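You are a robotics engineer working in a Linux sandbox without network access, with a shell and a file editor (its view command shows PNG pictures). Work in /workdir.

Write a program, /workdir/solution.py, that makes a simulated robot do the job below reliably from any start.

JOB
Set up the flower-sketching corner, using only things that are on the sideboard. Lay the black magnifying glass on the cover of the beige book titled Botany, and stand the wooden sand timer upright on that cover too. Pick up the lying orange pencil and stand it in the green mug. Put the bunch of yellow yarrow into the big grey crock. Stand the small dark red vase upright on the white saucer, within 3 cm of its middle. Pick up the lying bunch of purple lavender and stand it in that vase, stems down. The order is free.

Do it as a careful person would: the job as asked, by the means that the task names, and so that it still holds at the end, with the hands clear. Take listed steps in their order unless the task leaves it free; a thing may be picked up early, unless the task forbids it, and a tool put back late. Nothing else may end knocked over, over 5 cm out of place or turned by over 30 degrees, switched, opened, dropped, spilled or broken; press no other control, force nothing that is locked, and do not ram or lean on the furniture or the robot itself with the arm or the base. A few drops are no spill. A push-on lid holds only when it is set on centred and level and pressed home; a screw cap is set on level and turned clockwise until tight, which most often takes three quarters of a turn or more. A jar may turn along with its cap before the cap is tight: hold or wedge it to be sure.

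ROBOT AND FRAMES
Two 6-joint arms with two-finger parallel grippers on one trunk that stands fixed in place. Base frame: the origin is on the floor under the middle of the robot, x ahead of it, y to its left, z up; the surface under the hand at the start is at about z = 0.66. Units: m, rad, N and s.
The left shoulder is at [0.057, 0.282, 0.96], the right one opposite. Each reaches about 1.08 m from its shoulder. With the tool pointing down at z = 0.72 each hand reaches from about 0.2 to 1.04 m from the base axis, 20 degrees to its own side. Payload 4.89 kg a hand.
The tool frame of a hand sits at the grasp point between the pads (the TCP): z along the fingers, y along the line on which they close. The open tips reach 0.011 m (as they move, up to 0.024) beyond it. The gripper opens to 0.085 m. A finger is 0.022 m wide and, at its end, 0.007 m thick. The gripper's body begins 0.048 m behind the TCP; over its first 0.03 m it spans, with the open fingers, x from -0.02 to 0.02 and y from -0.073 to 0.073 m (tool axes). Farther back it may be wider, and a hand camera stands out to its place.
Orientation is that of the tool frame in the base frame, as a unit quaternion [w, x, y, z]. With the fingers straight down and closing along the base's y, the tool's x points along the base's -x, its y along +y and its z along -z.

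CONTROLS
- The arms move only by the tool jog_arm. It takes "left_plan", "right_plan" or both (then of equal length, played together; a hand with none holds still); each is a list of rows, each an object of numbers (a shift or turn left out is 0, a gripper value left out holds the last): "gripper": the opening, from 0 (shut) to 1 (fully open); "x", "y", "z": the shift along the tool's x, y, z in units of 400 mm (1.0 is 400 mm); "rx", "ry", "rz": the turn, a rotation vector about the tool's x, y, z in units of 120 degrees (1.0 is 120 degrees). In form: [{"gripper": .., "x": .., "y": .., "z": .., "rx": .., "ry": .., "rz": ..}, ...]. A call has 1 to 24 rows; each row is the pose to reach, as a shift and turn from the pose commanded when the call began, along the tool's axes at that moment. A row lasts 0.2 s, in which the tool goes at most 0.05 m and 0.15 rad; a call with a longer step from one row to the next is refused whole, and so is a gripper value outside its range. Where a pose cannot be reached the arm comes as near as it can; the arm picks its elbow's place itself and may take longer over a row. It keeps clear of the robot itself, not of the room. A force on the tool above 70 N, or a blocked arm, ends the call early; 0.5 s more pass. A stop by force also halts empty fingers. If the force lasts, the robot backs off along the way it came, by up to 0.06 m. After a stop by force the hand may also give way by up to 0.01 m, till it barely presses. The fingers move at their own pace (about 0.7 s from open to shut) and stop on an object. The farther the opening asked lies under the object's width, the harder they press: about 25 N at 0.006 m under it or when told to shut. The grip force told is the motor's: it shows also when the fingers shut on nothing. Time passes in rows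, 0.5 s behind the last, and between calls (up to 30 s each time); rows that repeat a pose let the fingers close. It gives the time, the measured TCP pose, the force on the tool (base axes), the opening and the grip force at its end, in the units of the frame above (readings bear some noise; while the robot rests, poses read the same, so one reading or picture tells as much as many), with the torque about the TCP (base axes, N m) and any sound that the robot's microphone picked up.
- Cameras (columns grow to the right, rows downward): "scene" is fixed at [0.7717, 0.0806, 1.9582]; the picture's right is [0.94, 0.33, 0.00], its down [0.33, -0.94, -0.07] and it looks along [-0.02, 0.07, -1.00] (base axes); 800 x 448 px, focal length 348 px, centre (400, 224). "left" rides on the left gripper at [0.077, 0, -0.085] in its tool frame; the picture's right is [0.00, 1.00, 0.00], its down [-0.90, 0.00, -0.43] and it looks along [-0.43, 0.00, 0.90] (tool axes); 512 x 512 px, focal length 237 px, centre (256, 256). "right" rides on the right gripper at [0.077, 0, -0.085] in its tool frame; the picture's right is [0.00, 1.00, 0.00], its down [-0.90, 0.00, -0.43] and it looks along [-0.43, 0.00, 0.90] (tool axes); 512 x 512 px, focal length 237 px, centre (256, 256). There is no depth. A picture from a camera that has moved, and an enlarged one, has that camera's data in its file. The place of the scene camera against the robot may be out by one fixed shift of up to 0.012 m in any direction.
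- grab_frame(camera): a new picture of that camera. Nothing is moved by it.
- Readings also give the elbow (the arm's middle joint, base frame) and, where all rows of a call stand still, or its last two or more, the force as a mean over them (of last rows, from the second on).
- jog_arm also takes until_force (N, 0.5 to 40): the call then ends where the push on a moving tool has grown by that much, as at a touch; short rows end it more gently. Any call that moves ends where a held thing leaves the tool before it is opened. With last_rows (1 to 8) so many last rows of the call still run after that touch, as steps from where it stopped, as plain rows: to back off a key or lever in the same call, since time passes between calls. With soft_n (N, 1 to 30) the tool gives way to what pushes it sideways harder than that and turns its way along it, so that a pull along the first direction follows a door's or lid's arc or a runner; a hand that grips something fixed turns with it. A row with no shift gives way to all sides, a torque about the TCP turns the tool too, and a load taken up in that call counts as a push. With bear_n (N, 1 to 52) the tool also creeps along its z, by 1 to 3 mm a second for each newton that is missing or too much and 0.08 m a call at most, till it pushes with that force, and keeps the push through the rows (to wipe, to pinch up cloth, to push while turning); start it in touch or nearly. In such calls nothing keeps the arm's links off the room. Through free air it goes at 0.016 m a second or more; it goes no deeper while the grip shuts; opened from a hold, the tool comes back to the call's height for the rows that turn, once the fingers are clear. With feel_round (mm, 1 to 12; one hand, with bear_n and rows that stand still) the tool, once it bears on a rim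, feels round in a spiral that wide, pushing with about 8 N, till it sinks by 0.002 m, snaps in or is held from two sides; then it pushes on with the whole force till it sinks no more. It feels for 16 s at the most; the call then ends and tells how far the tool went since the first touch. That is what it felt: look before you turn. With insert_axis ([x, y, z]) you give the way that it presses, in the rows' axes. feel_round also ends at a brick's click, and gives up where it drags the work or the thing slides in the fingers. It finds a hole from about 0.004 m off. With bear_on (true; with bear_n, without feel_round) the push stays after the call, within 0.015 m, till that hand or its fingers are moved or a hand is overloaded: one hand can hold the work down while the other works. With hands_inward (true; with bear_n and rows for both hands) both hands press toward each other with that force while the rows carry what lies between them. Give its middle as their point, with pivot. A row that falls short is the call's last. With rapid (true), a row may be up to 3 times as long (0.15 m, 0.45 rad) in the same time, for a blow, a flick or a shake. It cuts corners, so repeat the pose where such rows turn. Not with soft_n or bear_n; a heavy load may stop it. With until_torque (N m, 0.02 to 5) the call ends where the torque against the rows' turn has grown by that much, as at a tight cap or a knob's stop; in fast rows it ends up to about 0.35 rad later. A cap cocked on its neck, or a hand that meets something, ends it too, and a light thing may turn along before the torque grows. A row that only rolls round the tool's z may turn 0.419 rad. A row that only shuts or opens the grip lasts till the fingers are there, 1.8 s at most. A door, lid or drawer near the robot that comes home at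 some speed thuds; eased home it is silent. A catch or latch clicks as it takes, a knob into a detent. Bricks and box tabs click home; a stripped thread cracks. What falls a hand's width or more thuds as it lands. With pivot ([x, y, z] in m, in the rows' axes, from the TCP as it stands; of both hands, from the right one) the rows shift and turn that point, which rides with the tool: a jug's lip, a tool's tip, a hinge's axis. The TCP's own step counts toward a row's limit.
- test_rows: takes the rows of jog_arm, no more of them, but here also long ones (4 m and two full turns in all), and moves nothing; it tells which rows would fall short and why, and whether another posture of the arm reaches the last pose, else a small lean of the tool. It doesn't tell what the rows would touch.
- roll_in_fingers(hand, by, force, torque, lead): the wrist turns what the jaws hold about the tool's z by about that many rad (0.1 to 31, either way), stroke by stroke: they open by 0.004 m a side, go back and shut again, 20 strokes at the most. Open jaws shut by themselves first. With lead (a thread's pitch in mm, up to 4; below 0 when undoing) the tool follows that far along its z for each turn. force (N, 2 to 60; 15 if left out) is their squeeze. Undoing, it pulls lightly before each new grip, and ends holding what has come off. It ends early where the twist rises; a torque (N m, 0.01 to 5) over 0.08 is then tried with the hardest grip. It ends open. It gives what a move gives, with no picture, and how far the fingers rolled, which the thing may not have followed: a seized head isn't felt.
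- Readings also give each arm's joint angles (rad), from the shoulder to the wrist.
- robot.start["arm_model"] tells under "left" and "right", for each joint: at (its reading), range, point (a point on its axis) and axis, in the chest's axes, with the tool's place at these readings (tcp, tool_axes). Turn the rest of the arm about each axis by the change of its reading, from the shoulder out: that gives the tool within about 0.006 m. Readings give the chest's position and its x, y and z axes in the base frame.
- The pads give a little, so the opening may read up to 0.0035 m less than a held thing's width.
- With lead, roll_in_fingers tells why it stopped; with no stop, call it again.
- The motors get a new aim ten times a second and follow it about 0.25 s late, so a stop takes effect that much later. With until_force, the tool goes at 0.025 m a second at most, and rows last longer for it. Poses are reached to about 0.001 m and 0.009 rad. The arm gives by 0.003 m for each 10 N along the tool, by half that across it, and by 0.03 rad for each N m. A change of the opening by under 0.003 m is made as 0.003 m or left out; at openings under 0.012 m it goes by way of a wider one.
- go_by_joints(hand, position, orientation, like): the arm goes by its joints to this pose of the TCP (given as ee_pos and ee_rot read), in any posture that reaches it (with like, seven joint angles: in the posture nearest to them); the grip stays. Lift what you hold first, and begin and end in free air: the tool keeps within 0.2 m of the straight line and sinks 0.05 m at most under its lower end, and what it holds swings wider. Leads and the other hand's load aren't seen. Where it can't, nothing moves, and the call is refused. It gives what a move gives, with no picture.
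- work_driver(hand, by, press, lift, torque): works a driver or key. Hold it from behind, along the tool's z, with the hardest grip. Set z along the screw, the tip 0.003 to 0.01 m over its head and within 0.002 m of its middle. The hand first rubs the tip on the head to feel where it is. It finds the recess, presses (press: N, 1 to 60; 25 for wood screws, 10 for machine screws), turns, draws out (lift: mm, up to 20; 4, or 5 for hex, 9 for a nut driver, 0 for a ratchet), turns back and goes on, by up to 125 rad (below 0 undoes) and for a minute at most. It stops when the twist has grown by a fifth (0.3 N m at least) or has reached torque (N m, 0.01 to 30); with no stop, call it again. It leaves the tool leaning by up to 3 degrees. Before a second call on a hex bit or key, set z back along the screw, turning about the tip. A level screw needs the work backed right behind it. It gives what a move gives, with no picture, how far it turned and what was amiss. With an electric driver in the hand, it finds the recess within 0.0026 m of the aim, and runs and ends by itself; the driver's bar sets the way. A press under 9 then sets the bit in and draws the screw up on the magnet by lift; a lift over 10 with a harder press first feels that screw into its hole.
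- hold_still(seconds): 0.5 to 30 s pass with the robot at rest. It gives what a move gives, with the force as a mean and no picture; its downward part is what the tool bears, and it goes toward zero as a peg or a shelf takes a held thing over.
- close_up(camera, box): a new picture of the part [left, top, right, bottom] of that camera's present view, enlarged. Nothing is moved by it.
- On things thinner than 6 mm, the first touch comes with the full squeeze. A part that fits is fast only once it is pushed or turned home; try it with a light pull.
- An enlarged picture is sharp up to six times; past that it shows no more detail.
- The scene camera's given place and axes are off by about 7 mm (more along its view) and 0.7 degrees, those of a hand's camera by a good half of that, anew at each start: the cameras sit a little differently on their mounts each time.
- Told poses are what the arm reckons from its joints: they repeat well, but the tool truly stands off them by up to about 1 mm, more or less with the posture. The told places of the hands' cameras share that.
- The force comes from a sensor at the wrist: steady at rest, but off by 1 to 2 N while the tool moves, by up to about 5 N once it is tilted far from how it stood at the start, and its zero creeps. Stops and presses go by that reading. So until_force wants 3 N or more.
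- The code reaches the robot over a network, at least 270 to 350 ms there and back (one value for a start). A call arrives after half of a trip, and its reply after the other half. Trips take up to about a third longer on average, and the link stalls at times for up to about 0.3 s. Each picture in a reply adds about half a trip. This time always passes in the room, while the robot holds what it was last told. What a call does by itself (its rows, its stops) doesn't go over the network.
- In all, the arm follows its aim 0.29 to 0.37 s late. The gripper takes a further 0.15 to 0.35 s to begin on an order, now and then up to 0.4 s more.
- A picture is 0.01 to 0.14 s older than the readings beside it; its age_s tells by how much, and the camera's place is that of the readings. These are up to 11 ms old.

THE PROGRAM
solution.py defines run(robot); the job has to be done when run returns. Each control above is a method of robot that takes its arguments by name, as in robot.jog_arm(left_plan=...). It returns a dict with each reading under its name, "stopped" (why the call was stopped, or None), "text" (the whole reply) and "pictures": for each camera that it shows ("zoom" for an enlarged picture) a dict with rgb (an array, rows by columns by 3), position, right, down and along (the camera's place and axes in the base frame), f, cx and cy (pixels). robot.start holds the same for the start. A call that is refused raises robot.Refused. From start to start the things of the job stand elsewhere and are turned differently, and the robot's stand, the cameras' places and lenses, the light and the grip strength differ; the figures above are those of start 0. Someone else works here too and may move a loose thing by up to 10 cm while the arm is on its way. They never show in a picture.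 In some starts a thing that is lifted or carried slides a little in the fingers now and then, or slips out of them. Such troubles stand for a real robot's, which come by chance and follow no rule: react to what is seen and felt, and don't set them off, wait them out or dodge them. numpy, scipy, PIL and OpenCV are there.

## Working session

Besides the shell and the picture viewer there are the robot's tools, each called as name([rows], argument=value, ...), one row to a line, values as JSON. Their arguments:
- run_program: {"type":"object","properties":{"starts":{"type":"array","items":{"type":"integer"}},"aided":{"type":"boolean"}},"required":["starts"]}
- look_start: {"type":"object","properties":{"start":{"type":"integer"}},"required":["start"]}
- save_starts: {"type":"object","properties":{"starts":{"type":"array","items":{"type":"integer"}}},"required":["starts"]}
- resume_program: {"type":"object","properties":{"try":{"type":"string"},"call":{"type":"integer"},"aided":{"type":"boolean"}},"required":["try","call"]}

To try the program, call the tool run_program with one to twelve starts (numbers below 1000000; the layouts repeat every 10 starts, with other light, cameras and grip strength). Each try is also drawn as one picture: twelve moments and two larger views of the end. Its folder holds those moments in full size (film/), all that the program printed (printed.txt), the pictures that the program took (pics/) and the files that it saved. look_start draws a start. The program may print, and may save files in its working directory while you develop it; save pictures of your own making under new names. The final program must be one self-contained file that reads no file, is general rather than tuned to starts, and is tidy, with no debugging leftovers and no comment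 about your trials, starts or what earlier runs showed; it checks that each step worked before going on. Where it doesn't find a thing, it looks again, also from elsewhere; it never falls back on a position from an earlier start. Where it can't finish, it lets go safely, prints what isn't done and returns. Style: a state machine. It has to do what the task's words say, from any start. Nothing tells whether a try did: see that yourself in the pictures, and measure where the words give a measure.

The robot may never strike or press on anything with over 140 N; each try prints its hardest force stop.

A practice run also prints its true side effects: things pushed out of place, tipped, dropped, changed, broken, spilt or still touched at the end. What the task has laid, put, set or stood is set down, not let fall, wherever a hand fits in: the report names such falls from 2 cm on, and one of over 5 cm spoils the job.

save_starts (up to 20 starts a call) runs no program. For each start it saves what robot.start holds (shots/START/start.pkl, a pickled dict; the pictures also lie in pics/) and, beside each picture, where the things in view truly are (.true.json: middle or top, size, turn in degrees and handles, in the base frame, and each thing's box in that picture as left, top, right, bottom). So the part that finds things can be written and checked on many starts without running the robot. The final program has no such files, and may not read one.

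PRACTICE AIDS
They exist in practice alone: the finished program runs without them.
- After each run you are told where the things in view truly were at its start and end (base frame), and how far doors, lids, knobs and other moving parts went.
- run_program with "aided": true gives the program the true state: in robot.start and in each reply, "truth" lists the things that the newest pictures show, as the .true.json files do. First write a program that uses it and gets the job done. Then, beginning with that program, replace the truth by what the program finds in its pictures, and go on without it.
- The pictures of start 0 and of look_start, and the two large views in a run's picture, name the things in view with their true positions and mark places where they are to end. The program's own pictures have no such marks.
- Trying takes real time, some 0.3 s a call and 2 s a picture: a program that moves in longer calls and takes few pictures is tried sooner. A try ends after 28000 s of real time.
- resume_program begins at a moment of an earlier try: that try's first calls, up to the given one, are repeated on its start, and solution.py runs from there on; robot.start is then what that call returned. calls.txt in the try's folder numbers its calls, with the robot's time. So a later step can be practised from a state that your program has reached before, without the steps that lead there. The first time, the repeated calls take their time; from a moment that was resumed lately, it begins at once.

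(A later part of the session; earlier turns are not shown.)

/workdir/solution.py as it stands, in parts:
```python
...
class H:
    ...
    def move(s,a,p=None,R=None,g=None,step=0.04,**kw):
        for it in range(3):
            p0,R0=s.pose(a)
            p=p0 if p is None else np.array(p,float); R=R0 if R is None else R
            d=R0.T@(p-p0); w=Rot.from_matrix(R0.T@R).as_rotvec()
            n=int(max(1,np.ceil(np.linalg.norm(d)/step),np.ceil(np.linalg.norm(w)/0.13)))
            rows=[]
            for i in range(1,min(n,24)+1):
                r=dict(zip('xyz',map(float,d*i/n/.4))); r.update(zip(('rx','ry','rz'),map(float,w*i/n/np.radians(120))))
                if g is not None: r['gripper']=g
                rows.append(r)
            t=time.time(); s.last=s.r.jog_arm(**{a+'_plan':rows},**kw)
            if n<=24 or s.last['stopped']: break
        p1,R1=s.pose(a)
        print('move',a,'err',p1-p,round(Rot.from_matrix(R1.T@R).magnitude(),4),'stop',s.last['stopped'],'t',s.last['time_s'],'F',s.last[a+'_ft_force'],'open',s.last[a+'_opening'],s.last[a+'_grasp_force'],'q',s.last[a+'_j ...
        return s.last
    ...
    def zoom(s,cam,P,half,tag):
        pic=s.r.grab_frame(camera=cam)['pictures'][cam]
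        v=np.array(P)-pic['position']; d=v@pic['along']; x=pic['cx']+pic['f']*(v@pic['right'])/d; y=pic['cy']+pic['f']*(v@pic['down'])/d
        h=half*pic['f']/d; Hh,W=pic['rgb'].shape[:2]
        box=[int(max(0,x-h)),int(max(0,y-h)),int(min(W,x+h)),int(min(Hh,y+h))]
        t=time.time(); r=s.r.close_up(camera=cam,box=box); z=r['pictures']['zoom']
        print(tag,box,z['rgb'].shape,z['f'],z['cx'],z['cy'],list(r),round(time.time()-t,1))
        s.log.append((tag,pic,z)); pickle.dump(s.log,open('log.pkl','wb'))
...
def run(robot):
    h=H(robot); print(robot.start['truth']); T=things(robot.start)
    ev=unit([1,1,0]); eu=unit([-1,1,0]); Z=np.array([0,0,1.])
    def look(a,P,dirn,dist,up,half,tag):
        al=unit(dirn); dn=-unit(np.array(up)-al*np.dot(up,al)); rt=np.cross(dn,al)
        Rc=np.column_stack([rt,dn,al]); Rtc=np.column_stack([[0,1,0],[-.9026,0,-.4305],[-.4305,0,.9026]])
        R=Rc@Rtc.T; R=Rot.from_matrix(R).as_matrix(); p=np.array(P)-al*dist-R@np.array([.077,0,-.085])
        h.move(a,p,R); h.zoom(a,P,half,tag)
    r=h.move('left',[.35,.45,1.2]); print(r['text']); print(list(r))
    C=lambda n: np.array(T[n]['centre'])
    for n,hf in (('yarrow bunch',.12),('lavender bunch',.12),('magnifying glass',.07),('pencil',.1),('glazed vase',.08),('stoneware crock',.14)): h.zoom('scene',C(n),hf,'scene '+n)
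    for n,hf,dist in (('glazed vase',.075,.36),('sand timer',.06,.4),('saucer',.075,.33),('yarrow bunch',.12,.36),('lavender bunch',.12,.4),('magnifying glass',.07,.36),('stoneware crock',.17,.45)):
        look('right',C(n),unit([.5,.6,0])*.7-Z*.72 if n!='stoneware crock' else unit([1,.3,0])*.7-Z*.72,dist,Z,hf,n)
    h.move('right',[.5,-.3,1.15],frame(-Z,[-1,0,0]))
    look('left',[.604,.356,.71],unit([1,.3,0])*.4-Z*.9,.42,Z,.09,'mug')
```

View /workdir/dev/o.png

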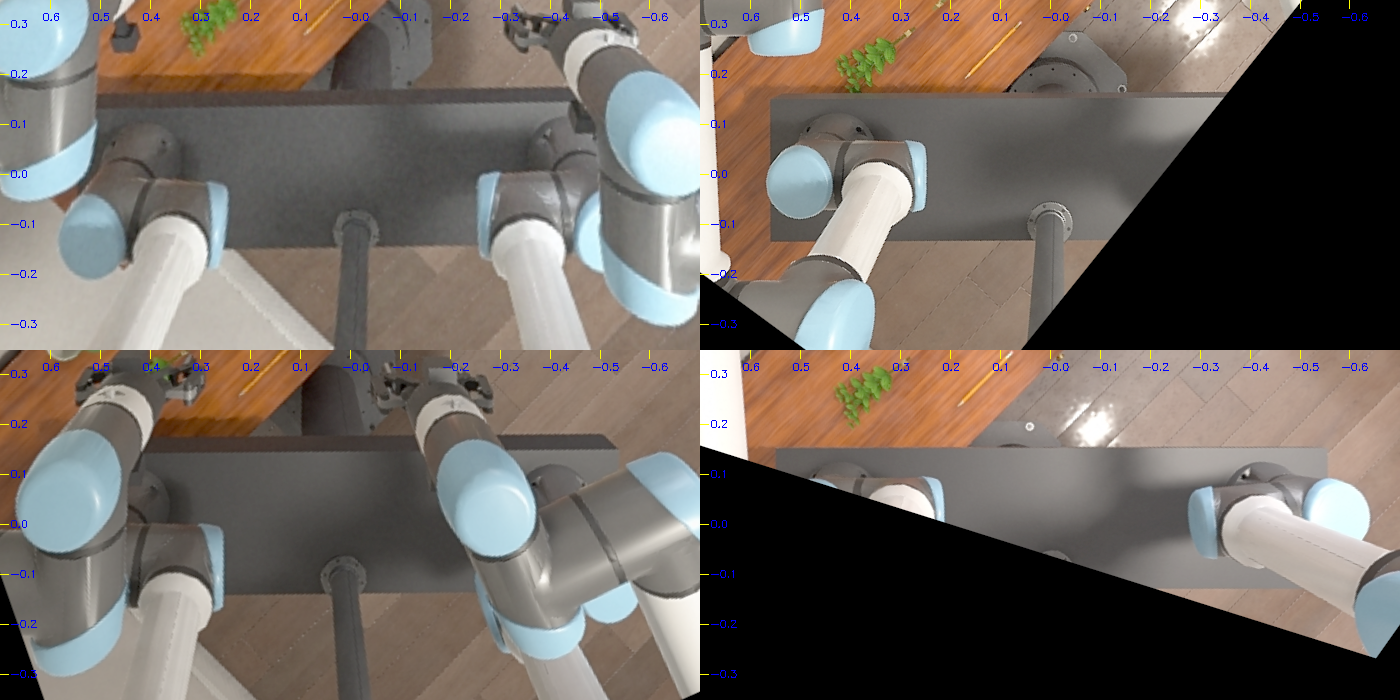

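```bash
cd /workdir; cat > src/00_head.py <<'E'
"""Sets up the flower-sketching corner on the sideboard."""
from dataclasses import dataclass, field, replace

import cv2
import numpy as np
from scipy import ndimage
from scipy.optimize import least_squares
from scipy.spatial.transform import Rotation

UP = np.array([0.0, 0.0, 1.0])
ARMS = ("left", "right")


class Setback(Exception):
    """A step did not work as planned; the state machine decides what follows."""


# ---------------------------------------------------------------- geometry

def unit(v):
    v = np.asarray(v, float)
    return v / np.linalg.norm(v, axis=-1, keepdims=True)


def heading(angle):
    return np.array([np.cos(angle), np.sin(angle), 0.0])


def azimuth(v):
    return float(np.arctan2(v[1], v[0]))


def at_height(point, z):
    return np.array([point[0], point[1], z])


def gap(a, b):
    """Horizontal distance of two points."""
    return float(np.hypot(a[0] - b[0], a[1] - b[1]))


def turn(rotvec):
    return Rotation.from_rotvec(rotvec).as_matrix()


def turn_between(a, b):
    """The shortest rotation that takes direction a to direction b."""
    axis = np.cross(a, b)
    sine = np.linalg.norm(axis)
    return np.eye(3) if sine < 1e-9 else turn(axis / sine * np.arctan2(sine, np.dot(a, b)))


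def axes(z, x_hint):
    """A rotation with this z axis whose x axis is as near to the hint as can be."""
    z = unit(z)
    x = unit(x_hint - z * np.dot(x_hint, z))
    return np.column_stack([x, np.cross(z, x), z])


@dataclass(frozen=True)
class Pose:
    p: np.ndarray
    R: np.ndarray

    def __matmul__(self, other):
        return Pose(self.p + self.R @ other.p, self.R @ other.R)

    def inverse(self):
        return Pose(-self.R.T @ self.p, self.R.T)

    def apply(self, points):
        return np.asarray(points) @ self.R.T + self.p

    def shifted(self, by):
        return Pose(self.p + by, self.R)

    def backed(self, by):
        return self.shifted(-by * self.R[:, 2])

    def line_to(self, other, step=0.01, angle=0.05):
        """Evenly spaced poses on the straight way to the other pose, without this one."""
        spin = Rotation.from_matrix(self.R.T @ other.R).as_rotvec()
        count = int(max(np.linalg.norm(other.p - self.p) / step, np.linalg.norm(spin) / angle)) + 1
        parts = np.arange(1, count + 1) / count
        turns = turn(parts[:, None] * spin)
        return [Pose(self.p + k * (other.p - self.p), self.R @ r) for k, r in zip(parts, turns)]


E
cat > src/10_kin.py <<'E'
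# ---------------------------------------------------------------- the arms

SIDE = {"left": 1.0, "right": -1.0}
UPPER_ARM, FOREARM, WRIST_OFFSET, WRIST_LINK, TOOL_LENGTH = 0.425, 0.392, 0.134, 0.1, 0.242
JOINT_LOW = np.array([-2.92, -1.60, 0.25, -1.11, -2.92, -3.02])
JOINT_HIGH = np.array([2.92, 1.90, 2.80, 4.72, 2.92, 3.02])
WRIST_BEND = 0.22           # the least distance of the fifth joint from its singular angles
FULL_OPENING = 0.085


def shoulder(arm):
    return np.array([0.06, 0.42 * SIDE[arm], 0.96])


def arm_chain(arm, q):
    """Joint places and tool poses for rows of six joint angles."""
    q, side = np.atleast_2d(q), SIDE[arm]
    swing = -side * q[:, 0]
    ahead = np.column_stack([np.cos(swing), np.sin(swing), np.zeros(len(q))])
    inward = -side * np.cross(UP, ahead)
    cos, sin = (lambda a: np.cos(a)[:, None]), (lambda a: np.sin(a)[:, None])
    elbow = shoulder(arm) + UPPER_ARM * (ahead * sin(q[:, 1]) + UP * cos(q[:, 1]))
    bend = q[:, 1] + q[:, 2]
    forearm_end = elbow + FOREARM * (ahead * sin(bend) + UP * cos(bend))
    link = ahead * cos(bend - q[:, 3]) - UP * sin(bend - q[:, 3])
    wrist = forearm_end + WRIST_OFFSET * inward + WRIST_LINK * link
    z = inward * cos(q[:, 4]) + side * np.cross(link, inward) * sin(q[:, 4])
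    x = -link * cos(q[:, 5]) + side * np.cross(z, link) * sin(q[:, 5])
    return dict(inward=inward, elbow=elbow, forearm_end=forearm_end, link=link, wrist=wrist,
                p=wrist + TOOL_LENGTH * z, R=np.stack([x, np.cross(z, x), z], axis=2))


def tool_poses(arm, q):
    chain = arm_chain(arm, q)
    return [Pose(p, R) for p, R in zip(chain["p"], chain["R"])]


def joints_for(arm, poses, flip):
    """Joint angles for the poses in one of the two wrist postures; NaN rows are out of reach."""
    side = SIDE[arm]
    R = np.array([pose.R for pose in poses])
    x, z = R[:, :, 0], R[:, :, 2]
    reach = np.array([pose.p for pose in poses]) - TOOL_LENGTH * z - shoulder(arm)
    dot = lambda a, b: np.sum(a * b, axis=1)
    with np.errstate(invalid="ignore", divide="ignore"):
        out = np.sqrt(reach[:, 0] ** 2 + reach[:, 1] ** 2 - WRIST_OFFSET ** 2)
        swing = np.arctan2(reach[:, 1], reach[:, 0]) + np.arctan2(side * WRIST_OFFSET, out)
        ahead = np.column_stack([np.cos(swing), np.sin(swing), np.zeros(len(R))])
        inward = -side * np.cross(UP, ahead)
        q4 = flip * np.arccos(np.clip(dot(z, inward), -1, 1))
        link = side * np.cross(inward, z) / np.sin(q4)[:, None]
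        far, high = out - WRIST_LINK * dot(link, ahead), reach[:, 2] - WRIST_LINK * link[:, 2]
        q2 = np.arccos((far ** 2 + high ** 2 - UPPER_ARM ** 2 - FOREARM ** 2) / (2 * UPPER_ARM * FOREARM))
        q1 = np.arctan2(far, high) - np.arctan2(FOREARM * np.sin(q2), UPPER_ARM + FOREARM * np.cos(q2))
        q3 = (q1 + q2 + np.arctan2(link[:, 2], dot(link, ahead)) + 1.3) % (2 * np.pi) - 1.3
        q5 = np.arctan2(side * dot(x, np.cross(z, link)), -dot(x, link))
        q = np.column_stack([(-side * swing + np.pi) % (2 * np.pi) - np.pi, q1, q2, q3, q4, q5])
        good = np.all((q >= JOINT_LOW) & (q <= JOINT_HIGH), axis=1) & (np.abs(q4) > WRIST_BEND)
    q[~good] = np.nan
    return q


def joint_line(a, b, step=0.04):
    """Joint angles on the straight way from a to b, with both ends."""
    span = np.abs(b - a) @ np.array([1.0, 1.0, 0.8, 0.45, 0.4, 0.25])
    return np.linspace(a, b, int(max(span / step, np.abs(b - a).max() / 0.1)) + 2)


def finger_reach(opening):
    """How far the finger tips reach beyond the TCP."""
    return 0.024 - 0.013 * (opening / FULL_OPENING) ** 2


def finger_balls(opening):
    """Balls (x, y, z, radius) in the tool frame that cover the two pads."""
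    tip, y = finger_reach(opening), opening / 2 + 0.004
    return np.array([(x, s * y, tip - back, 0.005) for s in (-1, 1) for x in (-0.0065, 0.0065)
                     for back in (0.005, 0.014, 0.024)])


def hand_balls(opening):
    """Balls in the tool frame that cover the gripper behind its pads, and the camera."""
    tip, y, part = finger_reach(opening), opening / 2, opening / FULL_OPENING
    balls = [(0, 0, z, 0.041) for z in (-0.105, -0.125, -0.15)]
    balls += [(0, -0.018, -0.078, 0.031), (0, 0.018, -0.078, 0.031)]
    balls += [(0.05, 0, -0.105, 0.018), (0.085, 0, -0.1, 0.031)]
    for s in (-1, 1):
        balls += [(0, s * (y + 0.008), tip - 0.033, 0.014), (0, s * (y + 0.012), tip - 0.046, 0.018),
                  (0, s * (0.034 + 0.022 * part), -0.043 - 0.008 * part, 0.019),
                  (0, s * (0.046 + 0.009 * part), -0.066 - 0.006 * part, 0.02), (0, s * 0.04, -0.085, 0.02)]
    return np.array(balls)


def link_balls(arm, chain):
    """Centres and radii of balls that cover the links: first the upper arm and forearm, then the wrist."""
    inward, elbow, end, wrist = chain["inward"], chain["elbow"], chain["forearm_end"], chain["wrist"]
    base, link, z = shoulder(arm) + 0 * elbow, chain["link"], chain["R"][:, :, 2]
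    rods = [(base - 0.1 * UP, base + 0.02 * UP, 0.068, 3), (base + 0.06 * inward, base + 0.15 * inward, 0.066, 2),
            (base + 0.138 * inward, elbow + 0.138 * inward, 0.055, 8), (elbow, elbow + 0.15 * inward, 0.066, 4),
            (elbow, end, 0.046, 9), (end - 0.025 * inward, end + 0.13 * inward, 0.047, 4),
            (wrist - 0.125 * link, wrist, 0.047, 4), (wrist - 0.025 * z, wrist + 0.06 * z, 0.047, 3)]
    centres = [a + k * (b - a) for a, b, _, n in rods for k in np.linspace(0, 1, n)]
    return np.stack(centres, axis=1), np.concatenate([[r] * n for _, _, r, n in rods])


BASE_BALLS, INNER_BALLS, MID_BALLS = 5, 17, 26      # where the base, the upper arm and the forearm end in that list


def beam_distance(points):
    """Distance from the robot's cross beam, its column and its mast."""
    out = np.abs(points - [0.005, 0.0, 0.765]) - [0.148, 0.558, 0.035]
    beam = np.linalg.norm(np.maximum(out, 0), axis=-1) + np.minimum(out.max(axis=-1), 0)
    column = np.maximum(np.hypot(points[..., 0], points[..., 1]) - 0.12, points[..., 2] - 0.76)
    return np.minimum(np.minimum(beam, column), np.hypot(points[..., 0] + 0.1, points[..., 1]) - 0.035)


E
cat > src/20_plan.py <<'E'
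# ---------------------------------------------------------------- free space

@dataclass
class Board:
    """The sideboard's top: a point on its back edge, the way to the wall, and its extent."""
    origin: np.ndarray
    inward: np.ndarray
    depth: float
    ends: tuple
    z: float

    @property
    def along(self):
        return np.cross(UP, self.inward)

    def local(self, points):
        offset = np.asarray(points)[..., :2] - self.origin[:2]
        return offset @ self.along[:2], offset @ self.inward[:2]

    def point(self, u, v, height=0.0):
        return at_height(self.origin + u * self.along + v * self.inward, self.z + height)

    def covers(self, points, border=0.0):
        u, v = self.local(points)
        return (u > self.ends[0] + border) & (u < self.ends[1] - border) & (v > border - self.depth) & (v < -border)


WALL_GAP = 0.012            # between the sideboard's back edge and the wall


class Space:
    """Tells how much room one arm, with what it holds, has in given postures.

    Obstacles are upright tubes (x, y, inner radius, outer radius, top); solid ones have a negative inner radius.
    """

    def __init__(self, board, tubes, arm, other_q, opening, load=None):
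        self.board, self.arm = board, arm
        self.tubes = np.reshape(tubes, (-1, 5))
        fingers, hand = finger_balls(opening), hand_balls(opening)
        load = np.zeros((0, 4)) if load is None else load
        self.tool = np.vstack([hand, fingers, load])
        self.body = len(hand)
        other = ARMS[1 - ARMS.index(arm)]
        chain, spread = arm_chain(other, other_q), hand_balls(FULL_OPENING)
        centres, radii = link_balls(other, chain)
        spread = np.vstack([spread[:7], (0, -0.045, -0.03, 0.05), (0, 0.045, -0.03, 0.05)])
        self.other = np.vstack([centres[0], spread[:, :3] @ chain["R"][0].T + chain["p"][0]])
        self.other_radii = np.concatenate([radii, spread[:, 3]])

    def _room(self, centres, radii):
        """Each ball's distance from the wall and the things on the sideboard."""
        room = WALL_GAP - self.board.local(centres)[1] - radii
        if len(self.tubes):
            x, y, inner, outer, top = self.tubes.T
            low = centres[..., 2] - radii < top.max() + 0.06
            near = centres[low]
            out = np.hypot(near[:, :1] - x, near[:, 1:2] - y)
            aside, above = np.maximum(out - outer, inner - out), near[:, 2:] - top
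            distance = np.hypot(np.maximum(aside, 0), np.maximum(above, 0)) + np.minimum(np.maximum(aside, above), 0)
            room[low] = np.minimum(room[low], distance.min(axis=1) - np.broadcast_to(radii, low.shape)[low])
        return room

    @staticmethod
    def _apart(a, a_radii, b, b_radii):
        square = (a ** 2).sum(-1)[..., None] + (b ** 2).sum(-1)[..., None, :] - 2 * a @ np.swapaxes(b, -1, -2)
        return (np.sqrt(np.maximum(square, 0)) - a_radii[:, None] - b_radii).min(axis=(-1, -2))

    def hand_room(self, p, R, touching=False):
        """Room of the hand alone. When touching, the pads and the load may meet the top."""
        centres, radii = np.einsum("nij,mj->nmi", R, self.tool[:, :3]) + p[:, None], self.tool[:, 3]
        height = centres[..., 2] - radii - self.board.z
        height = height[:, :self.body] + 0.006 if touching else height
        room = np.minimum(self._room(centres, radii), beam_distance(centres) - radii - 0.01)
        return np.minimum(room.min(axis=1), height.min(axis=1)), centres

    def room(self, q, touching=False):
        """The least distance from anything, for each row of joint angles."""
        q = np.atleast_2d(q)
        valid = ~np.isnan(q).any(axis=1)
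        result = np.full(len(q), -1.0)
        if not valid.any():
            return result
        chain = arm_chain(self.arm, q[valid])
        room, tool = self.hand_room(chain["p"], chain["R"], touching)
        links, radii = link_balls(self.arm, chain)
        moving, sizes = links[:, BASE_BALLS:], radii[BASE_BALLS:]
        outer = np.concatenate([links[:, MID_BALLS + 4:], tool], axis=1)
        outer_radii = np.concatenate([radii[MID_BALLS + 4:], self.tool[:, 3]])
        result[valid] = np.min([
            room, self._room(moving, sizes).min(axis=1) - 0.008,
            (moving[..., 2] - sizes).min(axis=1) - self.board.z - 0.01,
            (beam_distance(moving) - sizes).min(axis=1) - 0.01,
            self._apart(outer, outer_radii, links[:, :INNER_BALLS], radii[:INNER_BALLS]) - 0.005,
            self._apart(tool, self.tool[:, 3], links[:, INNER_BALLS:MID_BALLS], radii[INNER_BALLS:MID_BALLS]),
            self._apart(moving, sizes, self.other, self.other_radii) - 0.025,
            self._apart(tool, self.tool[:, 3], self.other, self.other_radii) - 0.025], axis=0)
        return result

    def track(self, poses, flip, touching=False):
        """Joint angles along the poses and the least room on the way; no room where a joint would jump."""
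        q = joints_for(self.arm, poses, flip)
        if np.isnan(q).any() or (len(q) > 1 and np.abs(np.diff(q, axis=0)).max() > 0.35):
            return q, -1.0
        return q, float(self.room(q, touching).min())

    def route(self, start, goal, rng, upright=None, margin=0.02):
        """Corners of a free way in joint space, or None. Upright is a tool direction that has to keep pointing up."""
        ends = np.array([start, goal])
        end_room = self.room(ends) - 0.002
        end_points = arm_chain(self.arm, ends)["p"]

        def free(a, b):
            q = joint_line(a, b, 0.025)
            chain = arm_chain(self.arm, q)
            away = np.linalg.norm(chain["p"][:, None] - end_points, axis=2)
            needed = np.minimum(margin, (end_room + 0.2 * np.maximum(away - 0.02, 0)).min(axis=1))
            if upright is not None and (chain["R"] @ upright)[:, 2].min() < 0.96:
                return False
            if a[4] * b[4] < 0 and not flip_allowed(chain["p"]):
                return False
            if not self._over_board(chain["p"]).all():
                return False
            return all((self.room(q[k::4]) >= needed[k::4]).all() for k in range(min(4, len(q))))

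        if free(start, goal):
            return [start, goal]
        trees = [[(start, None)], [(goal, None)]]
        for attempt in range(260):
            grown, other = trees[attempt % 2], trees[1 - attempt % 2]
            via = self._sample(ends, attempt, rng, upright)
            if via is None or self.room(via)[0] < margin:
                continue
            joined = [self._connect(tree, via, free) for tree in (grown, other)]
            if all(joined):
                return shortened(branch(trees[0])[::-1] + branch(trees[1])[1:], free)
        return None

    def _over_board(self, points):
        """Keeps the hand away from the parts of the room that were not looked at."""
        u, v = self.board.local(points)
        near = (u > self.board.ends[0] - 0.05) & (u < self.board.ends[1] - 0.1) & (v > -self.board.depth - 0.15)
        return (near | (points[:, 2] > 1.05) | (np.hypot(points[:, 0], points[:, 1]) < 0.62)) & (points[:, 0] > 0.1)

    def _sample(self, ends, attempt, rng, upright):
        """A posture to try as a corner: first straight above the ends, then ever farther afield."""
        if attempt < 6:
            q = ends[attempt % 2]
            pose = tool_poses(self.arm, q)[0]
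            pose = pose.shifted((0.07 * UP - 0.03 * self.board.inward) * (1 + attempt // 2))
        elif upright is not None or attempt % 3 == 0:
            q = ends[rng.integers(2)]
            a, b = arm_chain(self.arm, ends)["p"]
            place = a + rng.random() * (b - a) + rng.normal(0, 0.07, 3) + rng.uniform(0, 0.2) * UP
            pose = Pose(place, turn(UP * rng.normal(0, 0.8)) @ tool_poses(self.arm, q)[0].R)
        else:
            q = ends[0] + rng.random(6) * (ends[1] - ends[0]) + rng.normal(0, 0.2 + attempt / 500, 6)
            q = np.clip(q - [0, rng.uniform(0, 0.4), 0, 0, 0, 0], JOINT_LOW, JOINT_HIGH)
            same_posture = ends[0, 4] * ends[1, 4] > 0
            return None if abs(q[4]) < 0.4 or (same_posture and q[4] * ends[0, 4] < 0) else q
        q = joints_for(self.arm, [pose], np.sign(q[4]))[0]
        return None if np.isnan(q).any() else q

    @staticmethod
    def _connect(tree, via, free):
        for node in sorted(tree, key=lambda node: np.abs(node[0] - via).sum())[:3]:
            if free(node[0], via):
                tree.append((via, node))
                return True
        return False


def flip_allowed(points):
    """A change of the wrist's posture has to keep the tool near the straight line and not let it sink."""
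    straight = np.linspace(points[0], points[-1], len(points))
    return (np.linalg.norm(points - straight, axis=1).max() < 0.18
            and points[:, 2].min() > min(points[0, 2], points[-1, 2]) - 0.04)


def branch(tree):
    corners, node = [], tree[-1]
    while node:
        corners.append(node[0])
        node = node[1]
    return corners


def shortened(corners, free):
    kept, index = [corners[0]], 0
    while index < len(corners) - 1:
        index = next(k for k in range(len(corners) - 1, index, -1) if k == index + 1 or free(corners[index], corners[k]))
        kept.append(corners[index])
    return kept


E
cat src/00_head.py src/10_kin.py src/20_plan.py > dev/core.py
cat > dev/t1.py <<'E'
import sys; sys.path.insert(0,'dev')
from core import *
import pickle,time
np.set_printoptions(precision=4,suppress=True,linewidth=160)
for s in range(4):
  d=pickle.load(open(f'shots/{s}/start.pkl','rb'))
  for a in ARMS:
    q=np.delete(d[a+'_joint angles'],2); P=tool_poses(a,q)[0]
    print(P.p-d[a+'_ee_pos'],joints_for(a,[P],1)-q,joints_for(a,[P],-1))
rng=np.random.default_rng(0)
q=rng.uniform(JOINT_LOW,JOINT_HIGH,(1000,6))
for a in ARMS:
    ok=0;bad=0
    for qq,P in zip(q,tool_poses(a,q)):
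        r=joints_for(a,[P],np.sign(qq[4]))[0]
        if np.isnan(r).any(): continue
        P2=tool_poses(a,r)[0]
        ok+=np.allclose(r,qq,atol=1e-6); bad+= not(np.allclose(P2.p,P.p) and np.allclose(P2.R,P.R))
    print(ok,bad)
E
python3 dev/t1.py
```

```text
[-0.      0.0003  0.0001] [[ 0. -0. -0. -0.  0. -0.]] [[nan nan nan nan nan nan]]
[-0.0001 -0.0003  0.0004] [[ 0.  0.  0.  0.  0. -0.]] [[ 0.442   0.5905  0.7094  4.4415 -1.571  -2.6996]]
[-0.0001 -0.0001 -0.0006] [[ 0. -0. -0. -0.  0.  0.]] [[ 0.246   0.5944  0.8224  4.5564 -1.571  -2.8956]]
[-0.0004 -0.0008 -0.0005] [[ 0.  0.  0.  0.  0. -0.]] [[ 0.164   0.5008  0.8845  4.5259 -1.573  -2.9776]]
[ 0.0001 -0.0001 -0.0002] [[-0. -0.  0.  0.  0. -0.]] [[nan nan nan nan nan nan]]
[-0.0001  0.0003 -0.    ] [[0. 0. 0. 0. 0. 0.]] [[ 0.333   0.4497  0.8344  4.4257 -1.571  -2.8086]]
[-0.0001 -0.0004  0.0001] [[ 0. -0.  0.  0.  0. -0.]] [[ 0.264   0.6143  0.8209  4.5757 -1.571  -2.8776]]
[-0.0002  0.0001 -0.0003] [[-0. -0.  0. -0.  0. -0.]] [[nan nan nan nan nan nan]]
691 0
691 0
```

```bash
cd /workdir; cat > dev/explore_lib.py <<'E'
import pickle, time
np.set_printoptions(precision=4,suppress=True,linewidth=160)
CAM=Pose(np.array([.077,0,-.085]),axes([-.4305,0,.9026],np.array([0,1.,0])))
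def things(r):
    t=r['truth']; t=t['things'] if isinstance(t,dict) else t
    return {x['name']:x for x in t}
class X:
    def __init__(s,robot):
        s.r=robot; s.last=robot.start; s.log=[]; s.rng=np.random.default_rng(0); s.T=things(robot.start)
        t=s.T['pencil']; ev=heading(np.radians(t['yaw'])); s.board=Board(at_height(np.array(t['centre'])+.41*ev,.66),ev,.49,(-.755,.755),.66); s.load={a:None for a in ARMS}
    def C(s,n): t=s.T[n]; return np.array(t.get('centre',t.get('top')))
    def tubes(s,skip=()):
        out=[]
        for n,r,top in (('stoneware crock',.097,.9),('glazed vase',.035,.772),('sand timer',.018,.742),('mug',.06,.77),('botany book',.14,.70),('saucer',.06,.68)):
            if n in s.T and n not in skip: out.append((*s.C(n)[:2],-1,r,top))
        return out
    def q(s,a): return np.delete(s.last[a+'_joint angles'],2)
    def pose(s,a): return Pose(np.array(s.last[a+'_ee_pos']),Rotation.from_quat(s.last[a+'_ee_rot'],scalar_first=True).as_matrix())
    def space(s,a,skip=(),opening=None): return Space(s.board,s.tubes(skip),a,s.q(ARMS[1-ARMS.index(a)]),s.last[a+'_opening'] if opening is None else opening,s.load[a])
    def note(s,a,tag,goal=None):
        l=s.last
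        if 'truth' in l: s.T.update(things(l))
        print(tag,a,'p',s.pose(a).p,'err',None if goal is None else s.pose(a).p-goal.p,'stop',l['stopped'],'t',l['time_s'],'F',l[a+'_ft_force'],'open',l[a+'_opening'],l[a+'_grasp_force'],list(l.get('pictures',{})))
    def follow(s,a,poses,g=None,**kw):
        while poses:
            inv=s.pose(a).inverse(); rows=[]
            for P in poses[:24]:
                d=inv@P; r=dict(zip('xyz',map(float,d.p/.4))); r.update(zip(('rx','ry','rz'),map(float,Rotation.from_matrix(d.R).as_rotvec()/np.radians(120))))
                if g is not None: r['gripper']=g/.085
                rows.append(r)
            s.last=s.r.jog_arm(**{a+'_plan':rows},**kw); goal=poses[:24][-1]; poses=poses[24:]
            if s.last['stopped']: break
        s.note(a,'jog',goal)
    def line(s,a,P,step=.03,**kw): s.follow(a,s.pose(a).line_to(P,step,.12),**kw)
    def grip(s,a,g): s.last=s.r.jog_arm(**{a+'_plan':[{'gripper':g/.085}]}); s.note(a,'grip')
    def go(s,a,q,skip=()):
        t=time.time(); way=s.space(a,skip).route(s.q(a),q,s.rng)
        print('route',None if way is None else len(way),round(time.time()-t,2))
        if way is None: return False
        for A,B in zip(way,way[1:]):
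            P=tool_poses(a,B)[0]
            if A[4]*B[4]<0:
                s.last=s.r.go_by_joints(hand=a,position=P.p.tolist(),orientation=Rotation.from_matrix(P.R).as_quat(scalar_first=True).tolist(),like=np.insert(B,2,0).tolist()); s.note(a,'gbj',P)
            else:
                ps=tool_poses(a,np.linspace(A,B,200)); keep=[s.pose(a)]
                for k,Q in enumerate(ps):
                    d=keep[-1].inverse()@Q
                    if np.linalg.norm(d.p)>.04 or Rotation.from_matrix(d.R).magnitude()>.115 or k==199: keep.append(Q)
                s.follow(a,keep[1:])
            print('  qerr',s.q(a)-B)
        return True
    def best(s,a,poses,skip=(),need=.02):
        sp=s.space(a,skip); c=[]
        for f in (1,-1):
            q=joints_for(a,poses,f); room=sp.room(q)
            c+=[(np.abs(qq-s.q(a)).sum()-20*min(r,.05),tuple(qq)) for qq,r in zip(q,room) if r>need]
        for _,q in sorted(c)[:4]:
            if s.go(a,np.array(q),skip): return True
        print('NO WAY',len(c)); return False
    def look(s,a,P,elev,dist,half,tag,azs=None):
        poses=[]
        for az in (np.arange(0,6.28,.26) if azs is None else azs):
            al=heading(az)*np.cos(elev)-UP*np.sin(elev)
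            for roll in np.arange(0,6.28,.785):
                poses.append(Pose(P-al*dist,turn(al*roll)@axes(al,np.cross(al,UP)))@CAM.inverse())
        if s.best(a,poses): s.zoom(a,P,half,tag)
    def zoom(s,cam,P,half,tag):
        r=s.r.grab_frame(camera=cam); pic=r['pictures'][cam]
        v=np.array(P)-pic['position']; d=v@pic['along']; x=pic['cx']+pic['f']*(v@pic['right'])/d; y=pic['cy']+pic['f']*(v@pic['down'])/d
        h=half*pic['f']/d; Hh,W=pic['rgb'].shape[:2]
        box=[int(max(0,x-h)),int(max(0,y-h)),int(min(W,x+h)),int(min(Hh,y+h))]
        t=time.time(); r=s.r.close_up(camera=cam,box=box); z=r['pictures']['zoom']
        if 'truth' in r: s.T.update(things(r))
        print(tag,box,z['rgb'].shape,z['f'],z['cx'],z['cy'],list(r),round(time.time()-t,1))
        s.log.append((tag,pic,z,dict(s.T))); pickle.dump(s.log,open('log.pkl','wb'))
E
cat dev/core.py dev/explore_lib.py > solution.py; cat >> solution.py <<'E'
def run(robot):
    h=X(robot); print(robot.start['truth'])
    h.line('left',h.pose('left').shifted([-.25,.1,.1])); print(h.last['text']); print(list(h.last))
    for n,hf in (('yarrow bunch',.12),('stoneware crock',.14)): h.zoom('scene',h.C(n),hf,'scene '+n)
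    for n,hf,dist,el in (('glazed vase',.075,.25,.5),('glazed vase',.05,.25,1.5),('sand timer',.06,.28,.7),('saucer',.075,.25,.8),('yarrow bunch',.12,.25,1.5),('lavender bunch',.12,.25,1.5),('magnifying glass',.07,.22,1.),('stoneware crock',.17,.42,.6),('pencil',.1,.25,1.2),('mug',.11,.33,.7)):
        h.look('right',h.C(n),el,dist,hf,n)
    h.look('right',h.C('yarrow bunch'),.55,.3,.12,'yarrow side',azs=[.6,.78,.9])
    h.zoom('scene',h.pose('right').p,.2,'hand')
E
```

```text
(no output)
```

run_program(starts=[2], aided=true)

```text
start 2: the program ran to its end; ended at 68 s after 47 calls; force stops 0; side effects: none; picture: runs/002_start2/film.png
truly, at the start (base frame, m): magnifying glass middle [0.609, -0.114, 0.664], turned 29.0 degrees; botany book middle [0.809, -0.272, 0.696], turned -36.0 degrees; sand timer middle [0.742, 0.152, 0.7], turned -59.0 degrees; pencil middle [0.312, 0.127, 0.664], turned 45.0 degrees; mug top [0.604, 0.356, 0.667], turned 152.0 degrees; yarrow bunch middle [0.471, 0.176, 0.678], turned -49.0 degrees; stoneware crock middle [0.989, -0.078, 0.779], turned 47.0 degrees; glazed vase middle [0.7, 0.021, 0.715], turned 92.0 degrees; saucer middle [0.545, -0.01, 0.669], turned -45.0 degrees; lavender bunch middle [0.582, 0.224, 0.671], turned -45.0 degrees; red vase top [0.7, 0.021, 0.665], turned 92.0 degrees
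truly, at the end (base frame, m): magnifying glass middle [0.609, -0.114, 0.664], turned 29.0 degrees; botany book middle [0.809, -0.272, 0.696], turned -36.0 degrees; sand timer middle [0.742, 0.152, 0.7], turned -59.0 degrees; pencil middle [0.312, 0.127, 0.664], turned 45.0 degrees; mug top [0.604, 0.356, 0.667], turned 152.0 degrees; yarrow bunch middle [0.471, 0.176, 0.678], turned -49.0 degrees; stoneware crock middle [0.989, -0.078, 0.779], turned 47.0 degrees; glazed vase middle [0.7, 0.021, 0.715], turned 92.0 degrees; saucer middle [0.545, -0.01, 0.669], turned -45.0 degrees; lavender bunch middle [0.582, 0.224, 0.671], turned -45.0 degrees; red vase top [0.7, 0.021, 0.665], turned 92.0 degrees; mint bunch middle [0.3, 0.376, 0.67], turned 127.0 degrees; mug middle [0.588, 0.365, 0.707], turned 152.0 degrees; middle sideboard door middle [0.267, 0.074, 0.399], turned to 0.0 degrees (shut 0.0, open 100.0)
truly, parts that move: middle sideboard door turns from 0 (shut) to 100 (open) degrees: 0 at the start, 0 to 0 on the way, 0 at the end
has an f, cx and cy of its own', 'truth', 'pictures'] 1.3
route 4 0.02
jog right p [0.5421 0.2218 0.8828] err [-0.0009  0.0007 -0.0002] stop None t 40.1 F [0.4, 1.1, -1.1] open 0.0853 0.1 []
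  qerr [ 0.003  -0.0033  0.0079  0.0098  0.0023 -0.0012]
jog right p [ 0.6475 -0.1041  0.829 ] err [-0.0004 -0.0005  0.0023] stop None t 43.1 F [1.1, 0.9, -0.3] open 0.0853 0.0 []
  qerr [ 0.0003 -0.002  -0.0018 -0.0061  0.0023  0.0046]
jog right p [ 0.6687 -0.0819  0.7567] err [-0.0004  0.0005 -0.    ] stop None t 44.5 F [1.9, 0.7, -0.3] open 0.0853 0.1 []
  qerr [ 0.0019  0.0018 -0.0043 -0.0055  0.0023  0.0051]
magnifying glass [181, 180, 332, 331] (512, 512, 3) 802.5 254.3 257.7 ['stopped', 'text', '3.39 times; it has an f, cx and cy of its own', 'truth', 'pictures'] 1.4
route 2 0.01
jog right p [ 0.926  -0.3079  0.9806] err [ 0.0005 -0.0012 -0.0007] stop None t 49.2 F [-0.4, -1.1, -2.0] open 0.0853 0.0 []
  qerr [-0.003   0.0045 -0.007  -0.0098 -0.0063 -0.0081]
stoneware crock [159, 160, 351, 351] (512, 512, 3) 631.1 258.7 257.3 ['stopped', 'text', '2.67 times; it has an f, cx and cy of its own', 'truth', 'pictures'] 1.3
route 3 0.01
jog right p [ 0.9039 -0.3286  1.0508] err [-0.0006  0.0005  0.0001] stop None t 51.8 F [0.1, -1.8, -1.4] open 0.0853 0.0 []
  qerr [ 0.0004 -0.0036  0.0064  0.0056  0.0014  0.0022]
jog right p [0.3279 0.186  0.7933] err [ 0.0017  0.0002 -0.0013] stop None t 57.1 F [0.7, 1.4, -0.3] open 0.0853 0.1 []
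  qerr [-0.0018  0.0013  0.0037  0.0083  0.0012 -0.0009]
pencil [163, 161, 353, 351] (512, 512, 3) 637.8 250.6 256.0 ['stopped', 'text', '2.69 times; it has an f, cx and cy of its own', 'truth', 'pictures'] 1.1
route 2 0.01
jog right p [0.6246 0.2228 0.8734] err [ 0.0004  0.0004 -0.0006] stop None t 61.3 F [0.2, -2.1, -0.6] open 0.0853 0.1 []
  qerr [-0.0005  0.0044 -0.0068 -0.0081  0.0033 -0.0011]
mug [176, 177, 335, 336] (512, 512, 3) 762.1 257.6 254.4 ['stopped', 'text', '3.22 times; it has an f, cx and cy of its own', 'truth', 'pictures'] 1.1
route 2 0.01
jog right p [0.3799 0.0626 0.8054] err [-0.001   0.0001 -0.    ] stop None t 65.2 F [-0.3, -1.5, -1.4] open 0.0853 0.0 []
  qerr [ 0.0016  0.003   0.0039  0.0097 -0.      0.0012]
yarrow side [159, 160, 350, 350] (512, 512, 3) 634.5 260.0 258.7 ['stopped', 'text', '2.68 times; it has an f, cx and cy of its own', 'truth', 'pictures'] 1.2
hand [286, 66, 432, 213] (448, 800, 3) 1236.5 525.0 481.5 ['stopped', 'text', '3.05 times; it has an f, cx and cy of its own', 'truth', 'pictures'] 1.7
```

```bash
cd /workdir; ls runs/002_start2 runs/002_start2/pics | head -30 | tr '\n' ' '; grep -v qerr runs/002_start2/printed.txt | cut -c1-260 | sed -n 2,34p; python3 -c "
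import pickle,numpy as np,cv2
L=pickle.load(open('runs/002_start2/log.pkl','rb'))
ims=[z['rgb'] for t,p,z,T in L if z['rgb'].shape[1]==512]
print([t for t,p,z,T in L]); print(L[-1][3])
while len(ims)%4: ims.append(ims[0]*0)
cv2.imwrite('dev/o.png',np.vstack([np.hstack(ims[i:i+4]) for i in range(0,len(ims),4)])[...,::-1])
"
```

```text
runs/002_start2: calls.txt film film.png log.pkl pics printed.txt solution.py  runs/002_start2/pics: 000_left.json 000_left.png 000_right.json 000_right.png 000_scene.json 000_scene.png 002_scene.json 002_scene.png 003_zoom.json 003_zoom.png 004_scene.json 004_scene.png 005_zoom.json 005_zoom.png 007_right.json 007_right.png 008_zoom.json 008_zoom.png 014_right.json 014_right.png jog left p [0.3429 0.326  1.2315] err [-0.0004 -0.0004 -0.0006] stop None t 2.9 F [0.4, 0.2, -0.1] open 0.0853 0.1 []
time_s: 2.9
left_ee_pos: [0.3429, 0.326, 1.2315]
left_ee_rot: [0.001, 0.001, 1.0, -0.001]
left_ft_force: [0.4, 0.2, -0.1]
left_moment: [-0.01, 0.07, -0.01]
left_opening: 0.0853
left_grasp_force: 0.1
left_joint angles: [-0.147, -0.492, 0.0, 1.7, 1.21, 1.569, -0.148]
left_elbow: [-0.138, 0.3838, 1.335]
right_ee_pos: [0.4519, -0.1431, 1.2116]
right_ee_rot: [0.0, 0.0, 1.0, 0.0]
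right_ft_force: [-0.1, 0.7, 0.4]
right_moment: [-0.09, -0.02, -0.01]
right_opening: 0.0853
right_grasp_force: 0.0
right_joint angles: [0.332, -0.059, 0.0, 1.452, 1.393, 1.571, 0.332]
right_elbow: [0.0339, -0.4219, 1.3838]
left joints allow a turn about the tool's z of: [2.793, -3.142]
chest position: [0.0001, -0.0, 0.9598]
chest axes: [[1.0, 0.0001, 0.0], [-0.0001, 1.0, 0.0], [0.0, 0.0, 1.0]]
['stopped', 'text', 'time_s', 'left_ee_pos', 'left_ee_rot', 'left_ft_force', 'left_moment', 'left_opening', 'left_grasp_force', 'left_joint angles', 'left_elbow', 'right_ee_pos', 'right_ee_rot', 'right_ft_force', 'right_moment', 'right_opening', 'right_grasp_f
scene yarrow bunch [372, 114, 450, 193] (448, 800, 3) 2300.8 337.6 623.8 ['stopped', 'text', '5.67 times; it has an f, cx and cy of its own', 'truth', 'pictures'] 1.7
scene stoneware crock [413, 295, 521, 403] (448, 800, 3) 1683.0 122.1 -294.5 ['stopped', 'text', '4.15 times; it has an f, cx and cy of its own', 'truth', 'pictures'] 1.7
route 2 0.01
jog right p [0.601  0.0766 0.803 ] err [ 0.0008 -0.      0.0004] stop None t 9.0 F [0.9, 1.3, -1.1] open 0.0853 0.1 []
glazed vase [184, 184, 326, 327] (512, 512, 3) 847.4 259.6 257.8 ['stopped', 'text', '3.58 times; it has an f, cx and cy of its own', 'truth', 'pictures'] 1.1
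route 3 0.07
jog right p [0.6636 0.0761 0.9616] err [-0.0003  0.0003 -0.0006] stop None t 17.3 F [0.4, 0.2, -0.9] open 0.0853 0.0 []
jog right p [0.6678 0.0459 0.8538] err [-0.0001  0.0002  0.0007] stop None t 20.2 F [0.5, 0.9, -1.2] open 0.0853 0.1 []
glazed vase [209, 208, 303, 303] (512, 512, 3) 1275.6 256.0 258.7 ['stopped', 'text', '5.39 times; it has an f, cx and cy of its own', 'truth', 'pictures'] 1.2
route 2 0.01
jog right p [0.7413 0.043  0.8345] err [ 0.0005 -0.0001 -0.0003] stop None t 24.4 F [-0.1, -1.1, -1.1] open 0.0853 0.1 []
['scene yarrow bunch', 'scene stoneware crock', 'glazed vase', 'glazed vase', 'sand timer', 'saucer', 'yarrow bunch', 'lavender bunch', 'magnifying glass', 'stoneware crock', 'pencil', 'mug', 'yarrow side', 'hand']
{'magnifying glass': {'name': 'magnifying glass', 'centre': [0.609, -0.114, 0.664], 'size': [0.104, 0.046, 0.008], 'yaw': 29.0, 'tilt': 0, 'foot_top_z': [0.66, 0.668]}, 'botany book': {'name': 'botany book', 'centre': [0.809, -0.272, 0.696], 'size': [0.171, 0.22, 0.008], 'yaw': -36.0, 'tilt': 0, 'foot_top_z': [0.692, 0.7]}, 'sand timer': {'name': 'sand timer', 'centre': [0.742, 0.152, 0.7], 'size': [0.034, 0.034, 0.081], 'yaw': -59.0, 'tilt': 0, 'foot_top_z': [0.66, 0.741]}, 'pencil': {'name': 'pencil', 'centre': [0.312, 0.127, 0.664], 'size': [0.008, 0.007, 0.178], 'yaw': 45.0, 'tilt': 90, 'foot_top_z': [0.66, 0.667]}, 'mug': {'name': 'mug', 'centre': [0.588, 0.365, 0.707], 'size': [0.116, 0.078, 0.095], 'yaw': 152.0, 'tilt': 0, 'foot_top_z': [0.66, 0.755], 'handles': [[0.541, 0.39, 0.715]]}, 'yarrow bunch': {'name': 'yarrow bunch', 'centre': [0.471, 0.176, 0.678], 'size': [0.21, 0.118, 0.038], 'yaw': -49.0, 'tilt': 1, 'foot_top_z': [0.656, 0.699]}, 'stoneware crock': {'name': 'stoneware crock', 'centre': [0.989, -0.078,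 0.779], 'size': [0.192, 0.192, 0.238], 'yaw': 47.0, 'tilt': 0, 'foot_top_z': [0.66, 0.898]}, 'glazed vase': {'name': 'glazed vase', 'centre': [0.7, 0.021, 0.715], 'size': [0.068, 0.068, 0.111], 'yaw': 92.0, 'tilt': 0, 'foot_top_z': [0.66, 0.771]}, 'saucer': {'name': 'saucer', 'centre': [0.545, -0.01, 0.669], 'size': [0.12, 0.12, 0.018], 'yaw': -45.0, 'tilt': 0, 'foot_top_z': [0.66, 0.678]}, 'lavender bunch': {'name': 'lavender bunch', 'centre': [0.582, 0.224, 0.671], 'size': [0.207, 0.053, 0.027], 'yaw': -45.0, 'tilt': 2, 'foot_top_z': [0.655, 0.688]}, 'red vase': {'name': 'red vase', 'top': [0.7, 0.021, 0.665], 'size': [0.029, 0.029], 'yaw': 92.0}, 'tea plant book': {'name': 'tea plant book', 'centre': [0.809, -0.272, 0.687], 'size': [0.171, 0.23, 0.009], 'yaw': -45.0, 'tilt': 0, 'foot_top_z': [0.683, 0.692]}, 'field notebook': {'name': 'field notebook', 'centre': [0.809, -0.272, 0.677], 'size': [0.171, 0.235, 0.011], 'yaw': -44.0, 'tilt': 0, 'foot_top_z': [0.672, 0.683]}, 'wild herb book': {'name': 'wild herb book', 'centre': [0.809, -0.272, 0.666], 'size': [0.171, 0.25, 0.012], 'yaw': -53.0, 'tilt': 0, 'foot_top_z': [0.66, 0.672]}, 'mint bunch': {'name': 'mint bunch', 'centre': [0.3, 0.376, 0.67], 'size': [0.206, 0.106, 0.026], 'yaw': 127.0, 'tilt': 3, 'foot_top_z': [0.651, 0.688]}, 'middle sideboard door': {'name': 'middle sideboard door', 'centre': [0.267, 0.074, 0.399], 'handles': [[0.39, -0.088, 0.44]], 'moves': 'turns', 'axis': [0.0, 0.0, -1.0], 'pivot': [0.092, 0.237, 0.4], 'now': 0.0, 'shut_open': [0.0, 100.0]}}
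```

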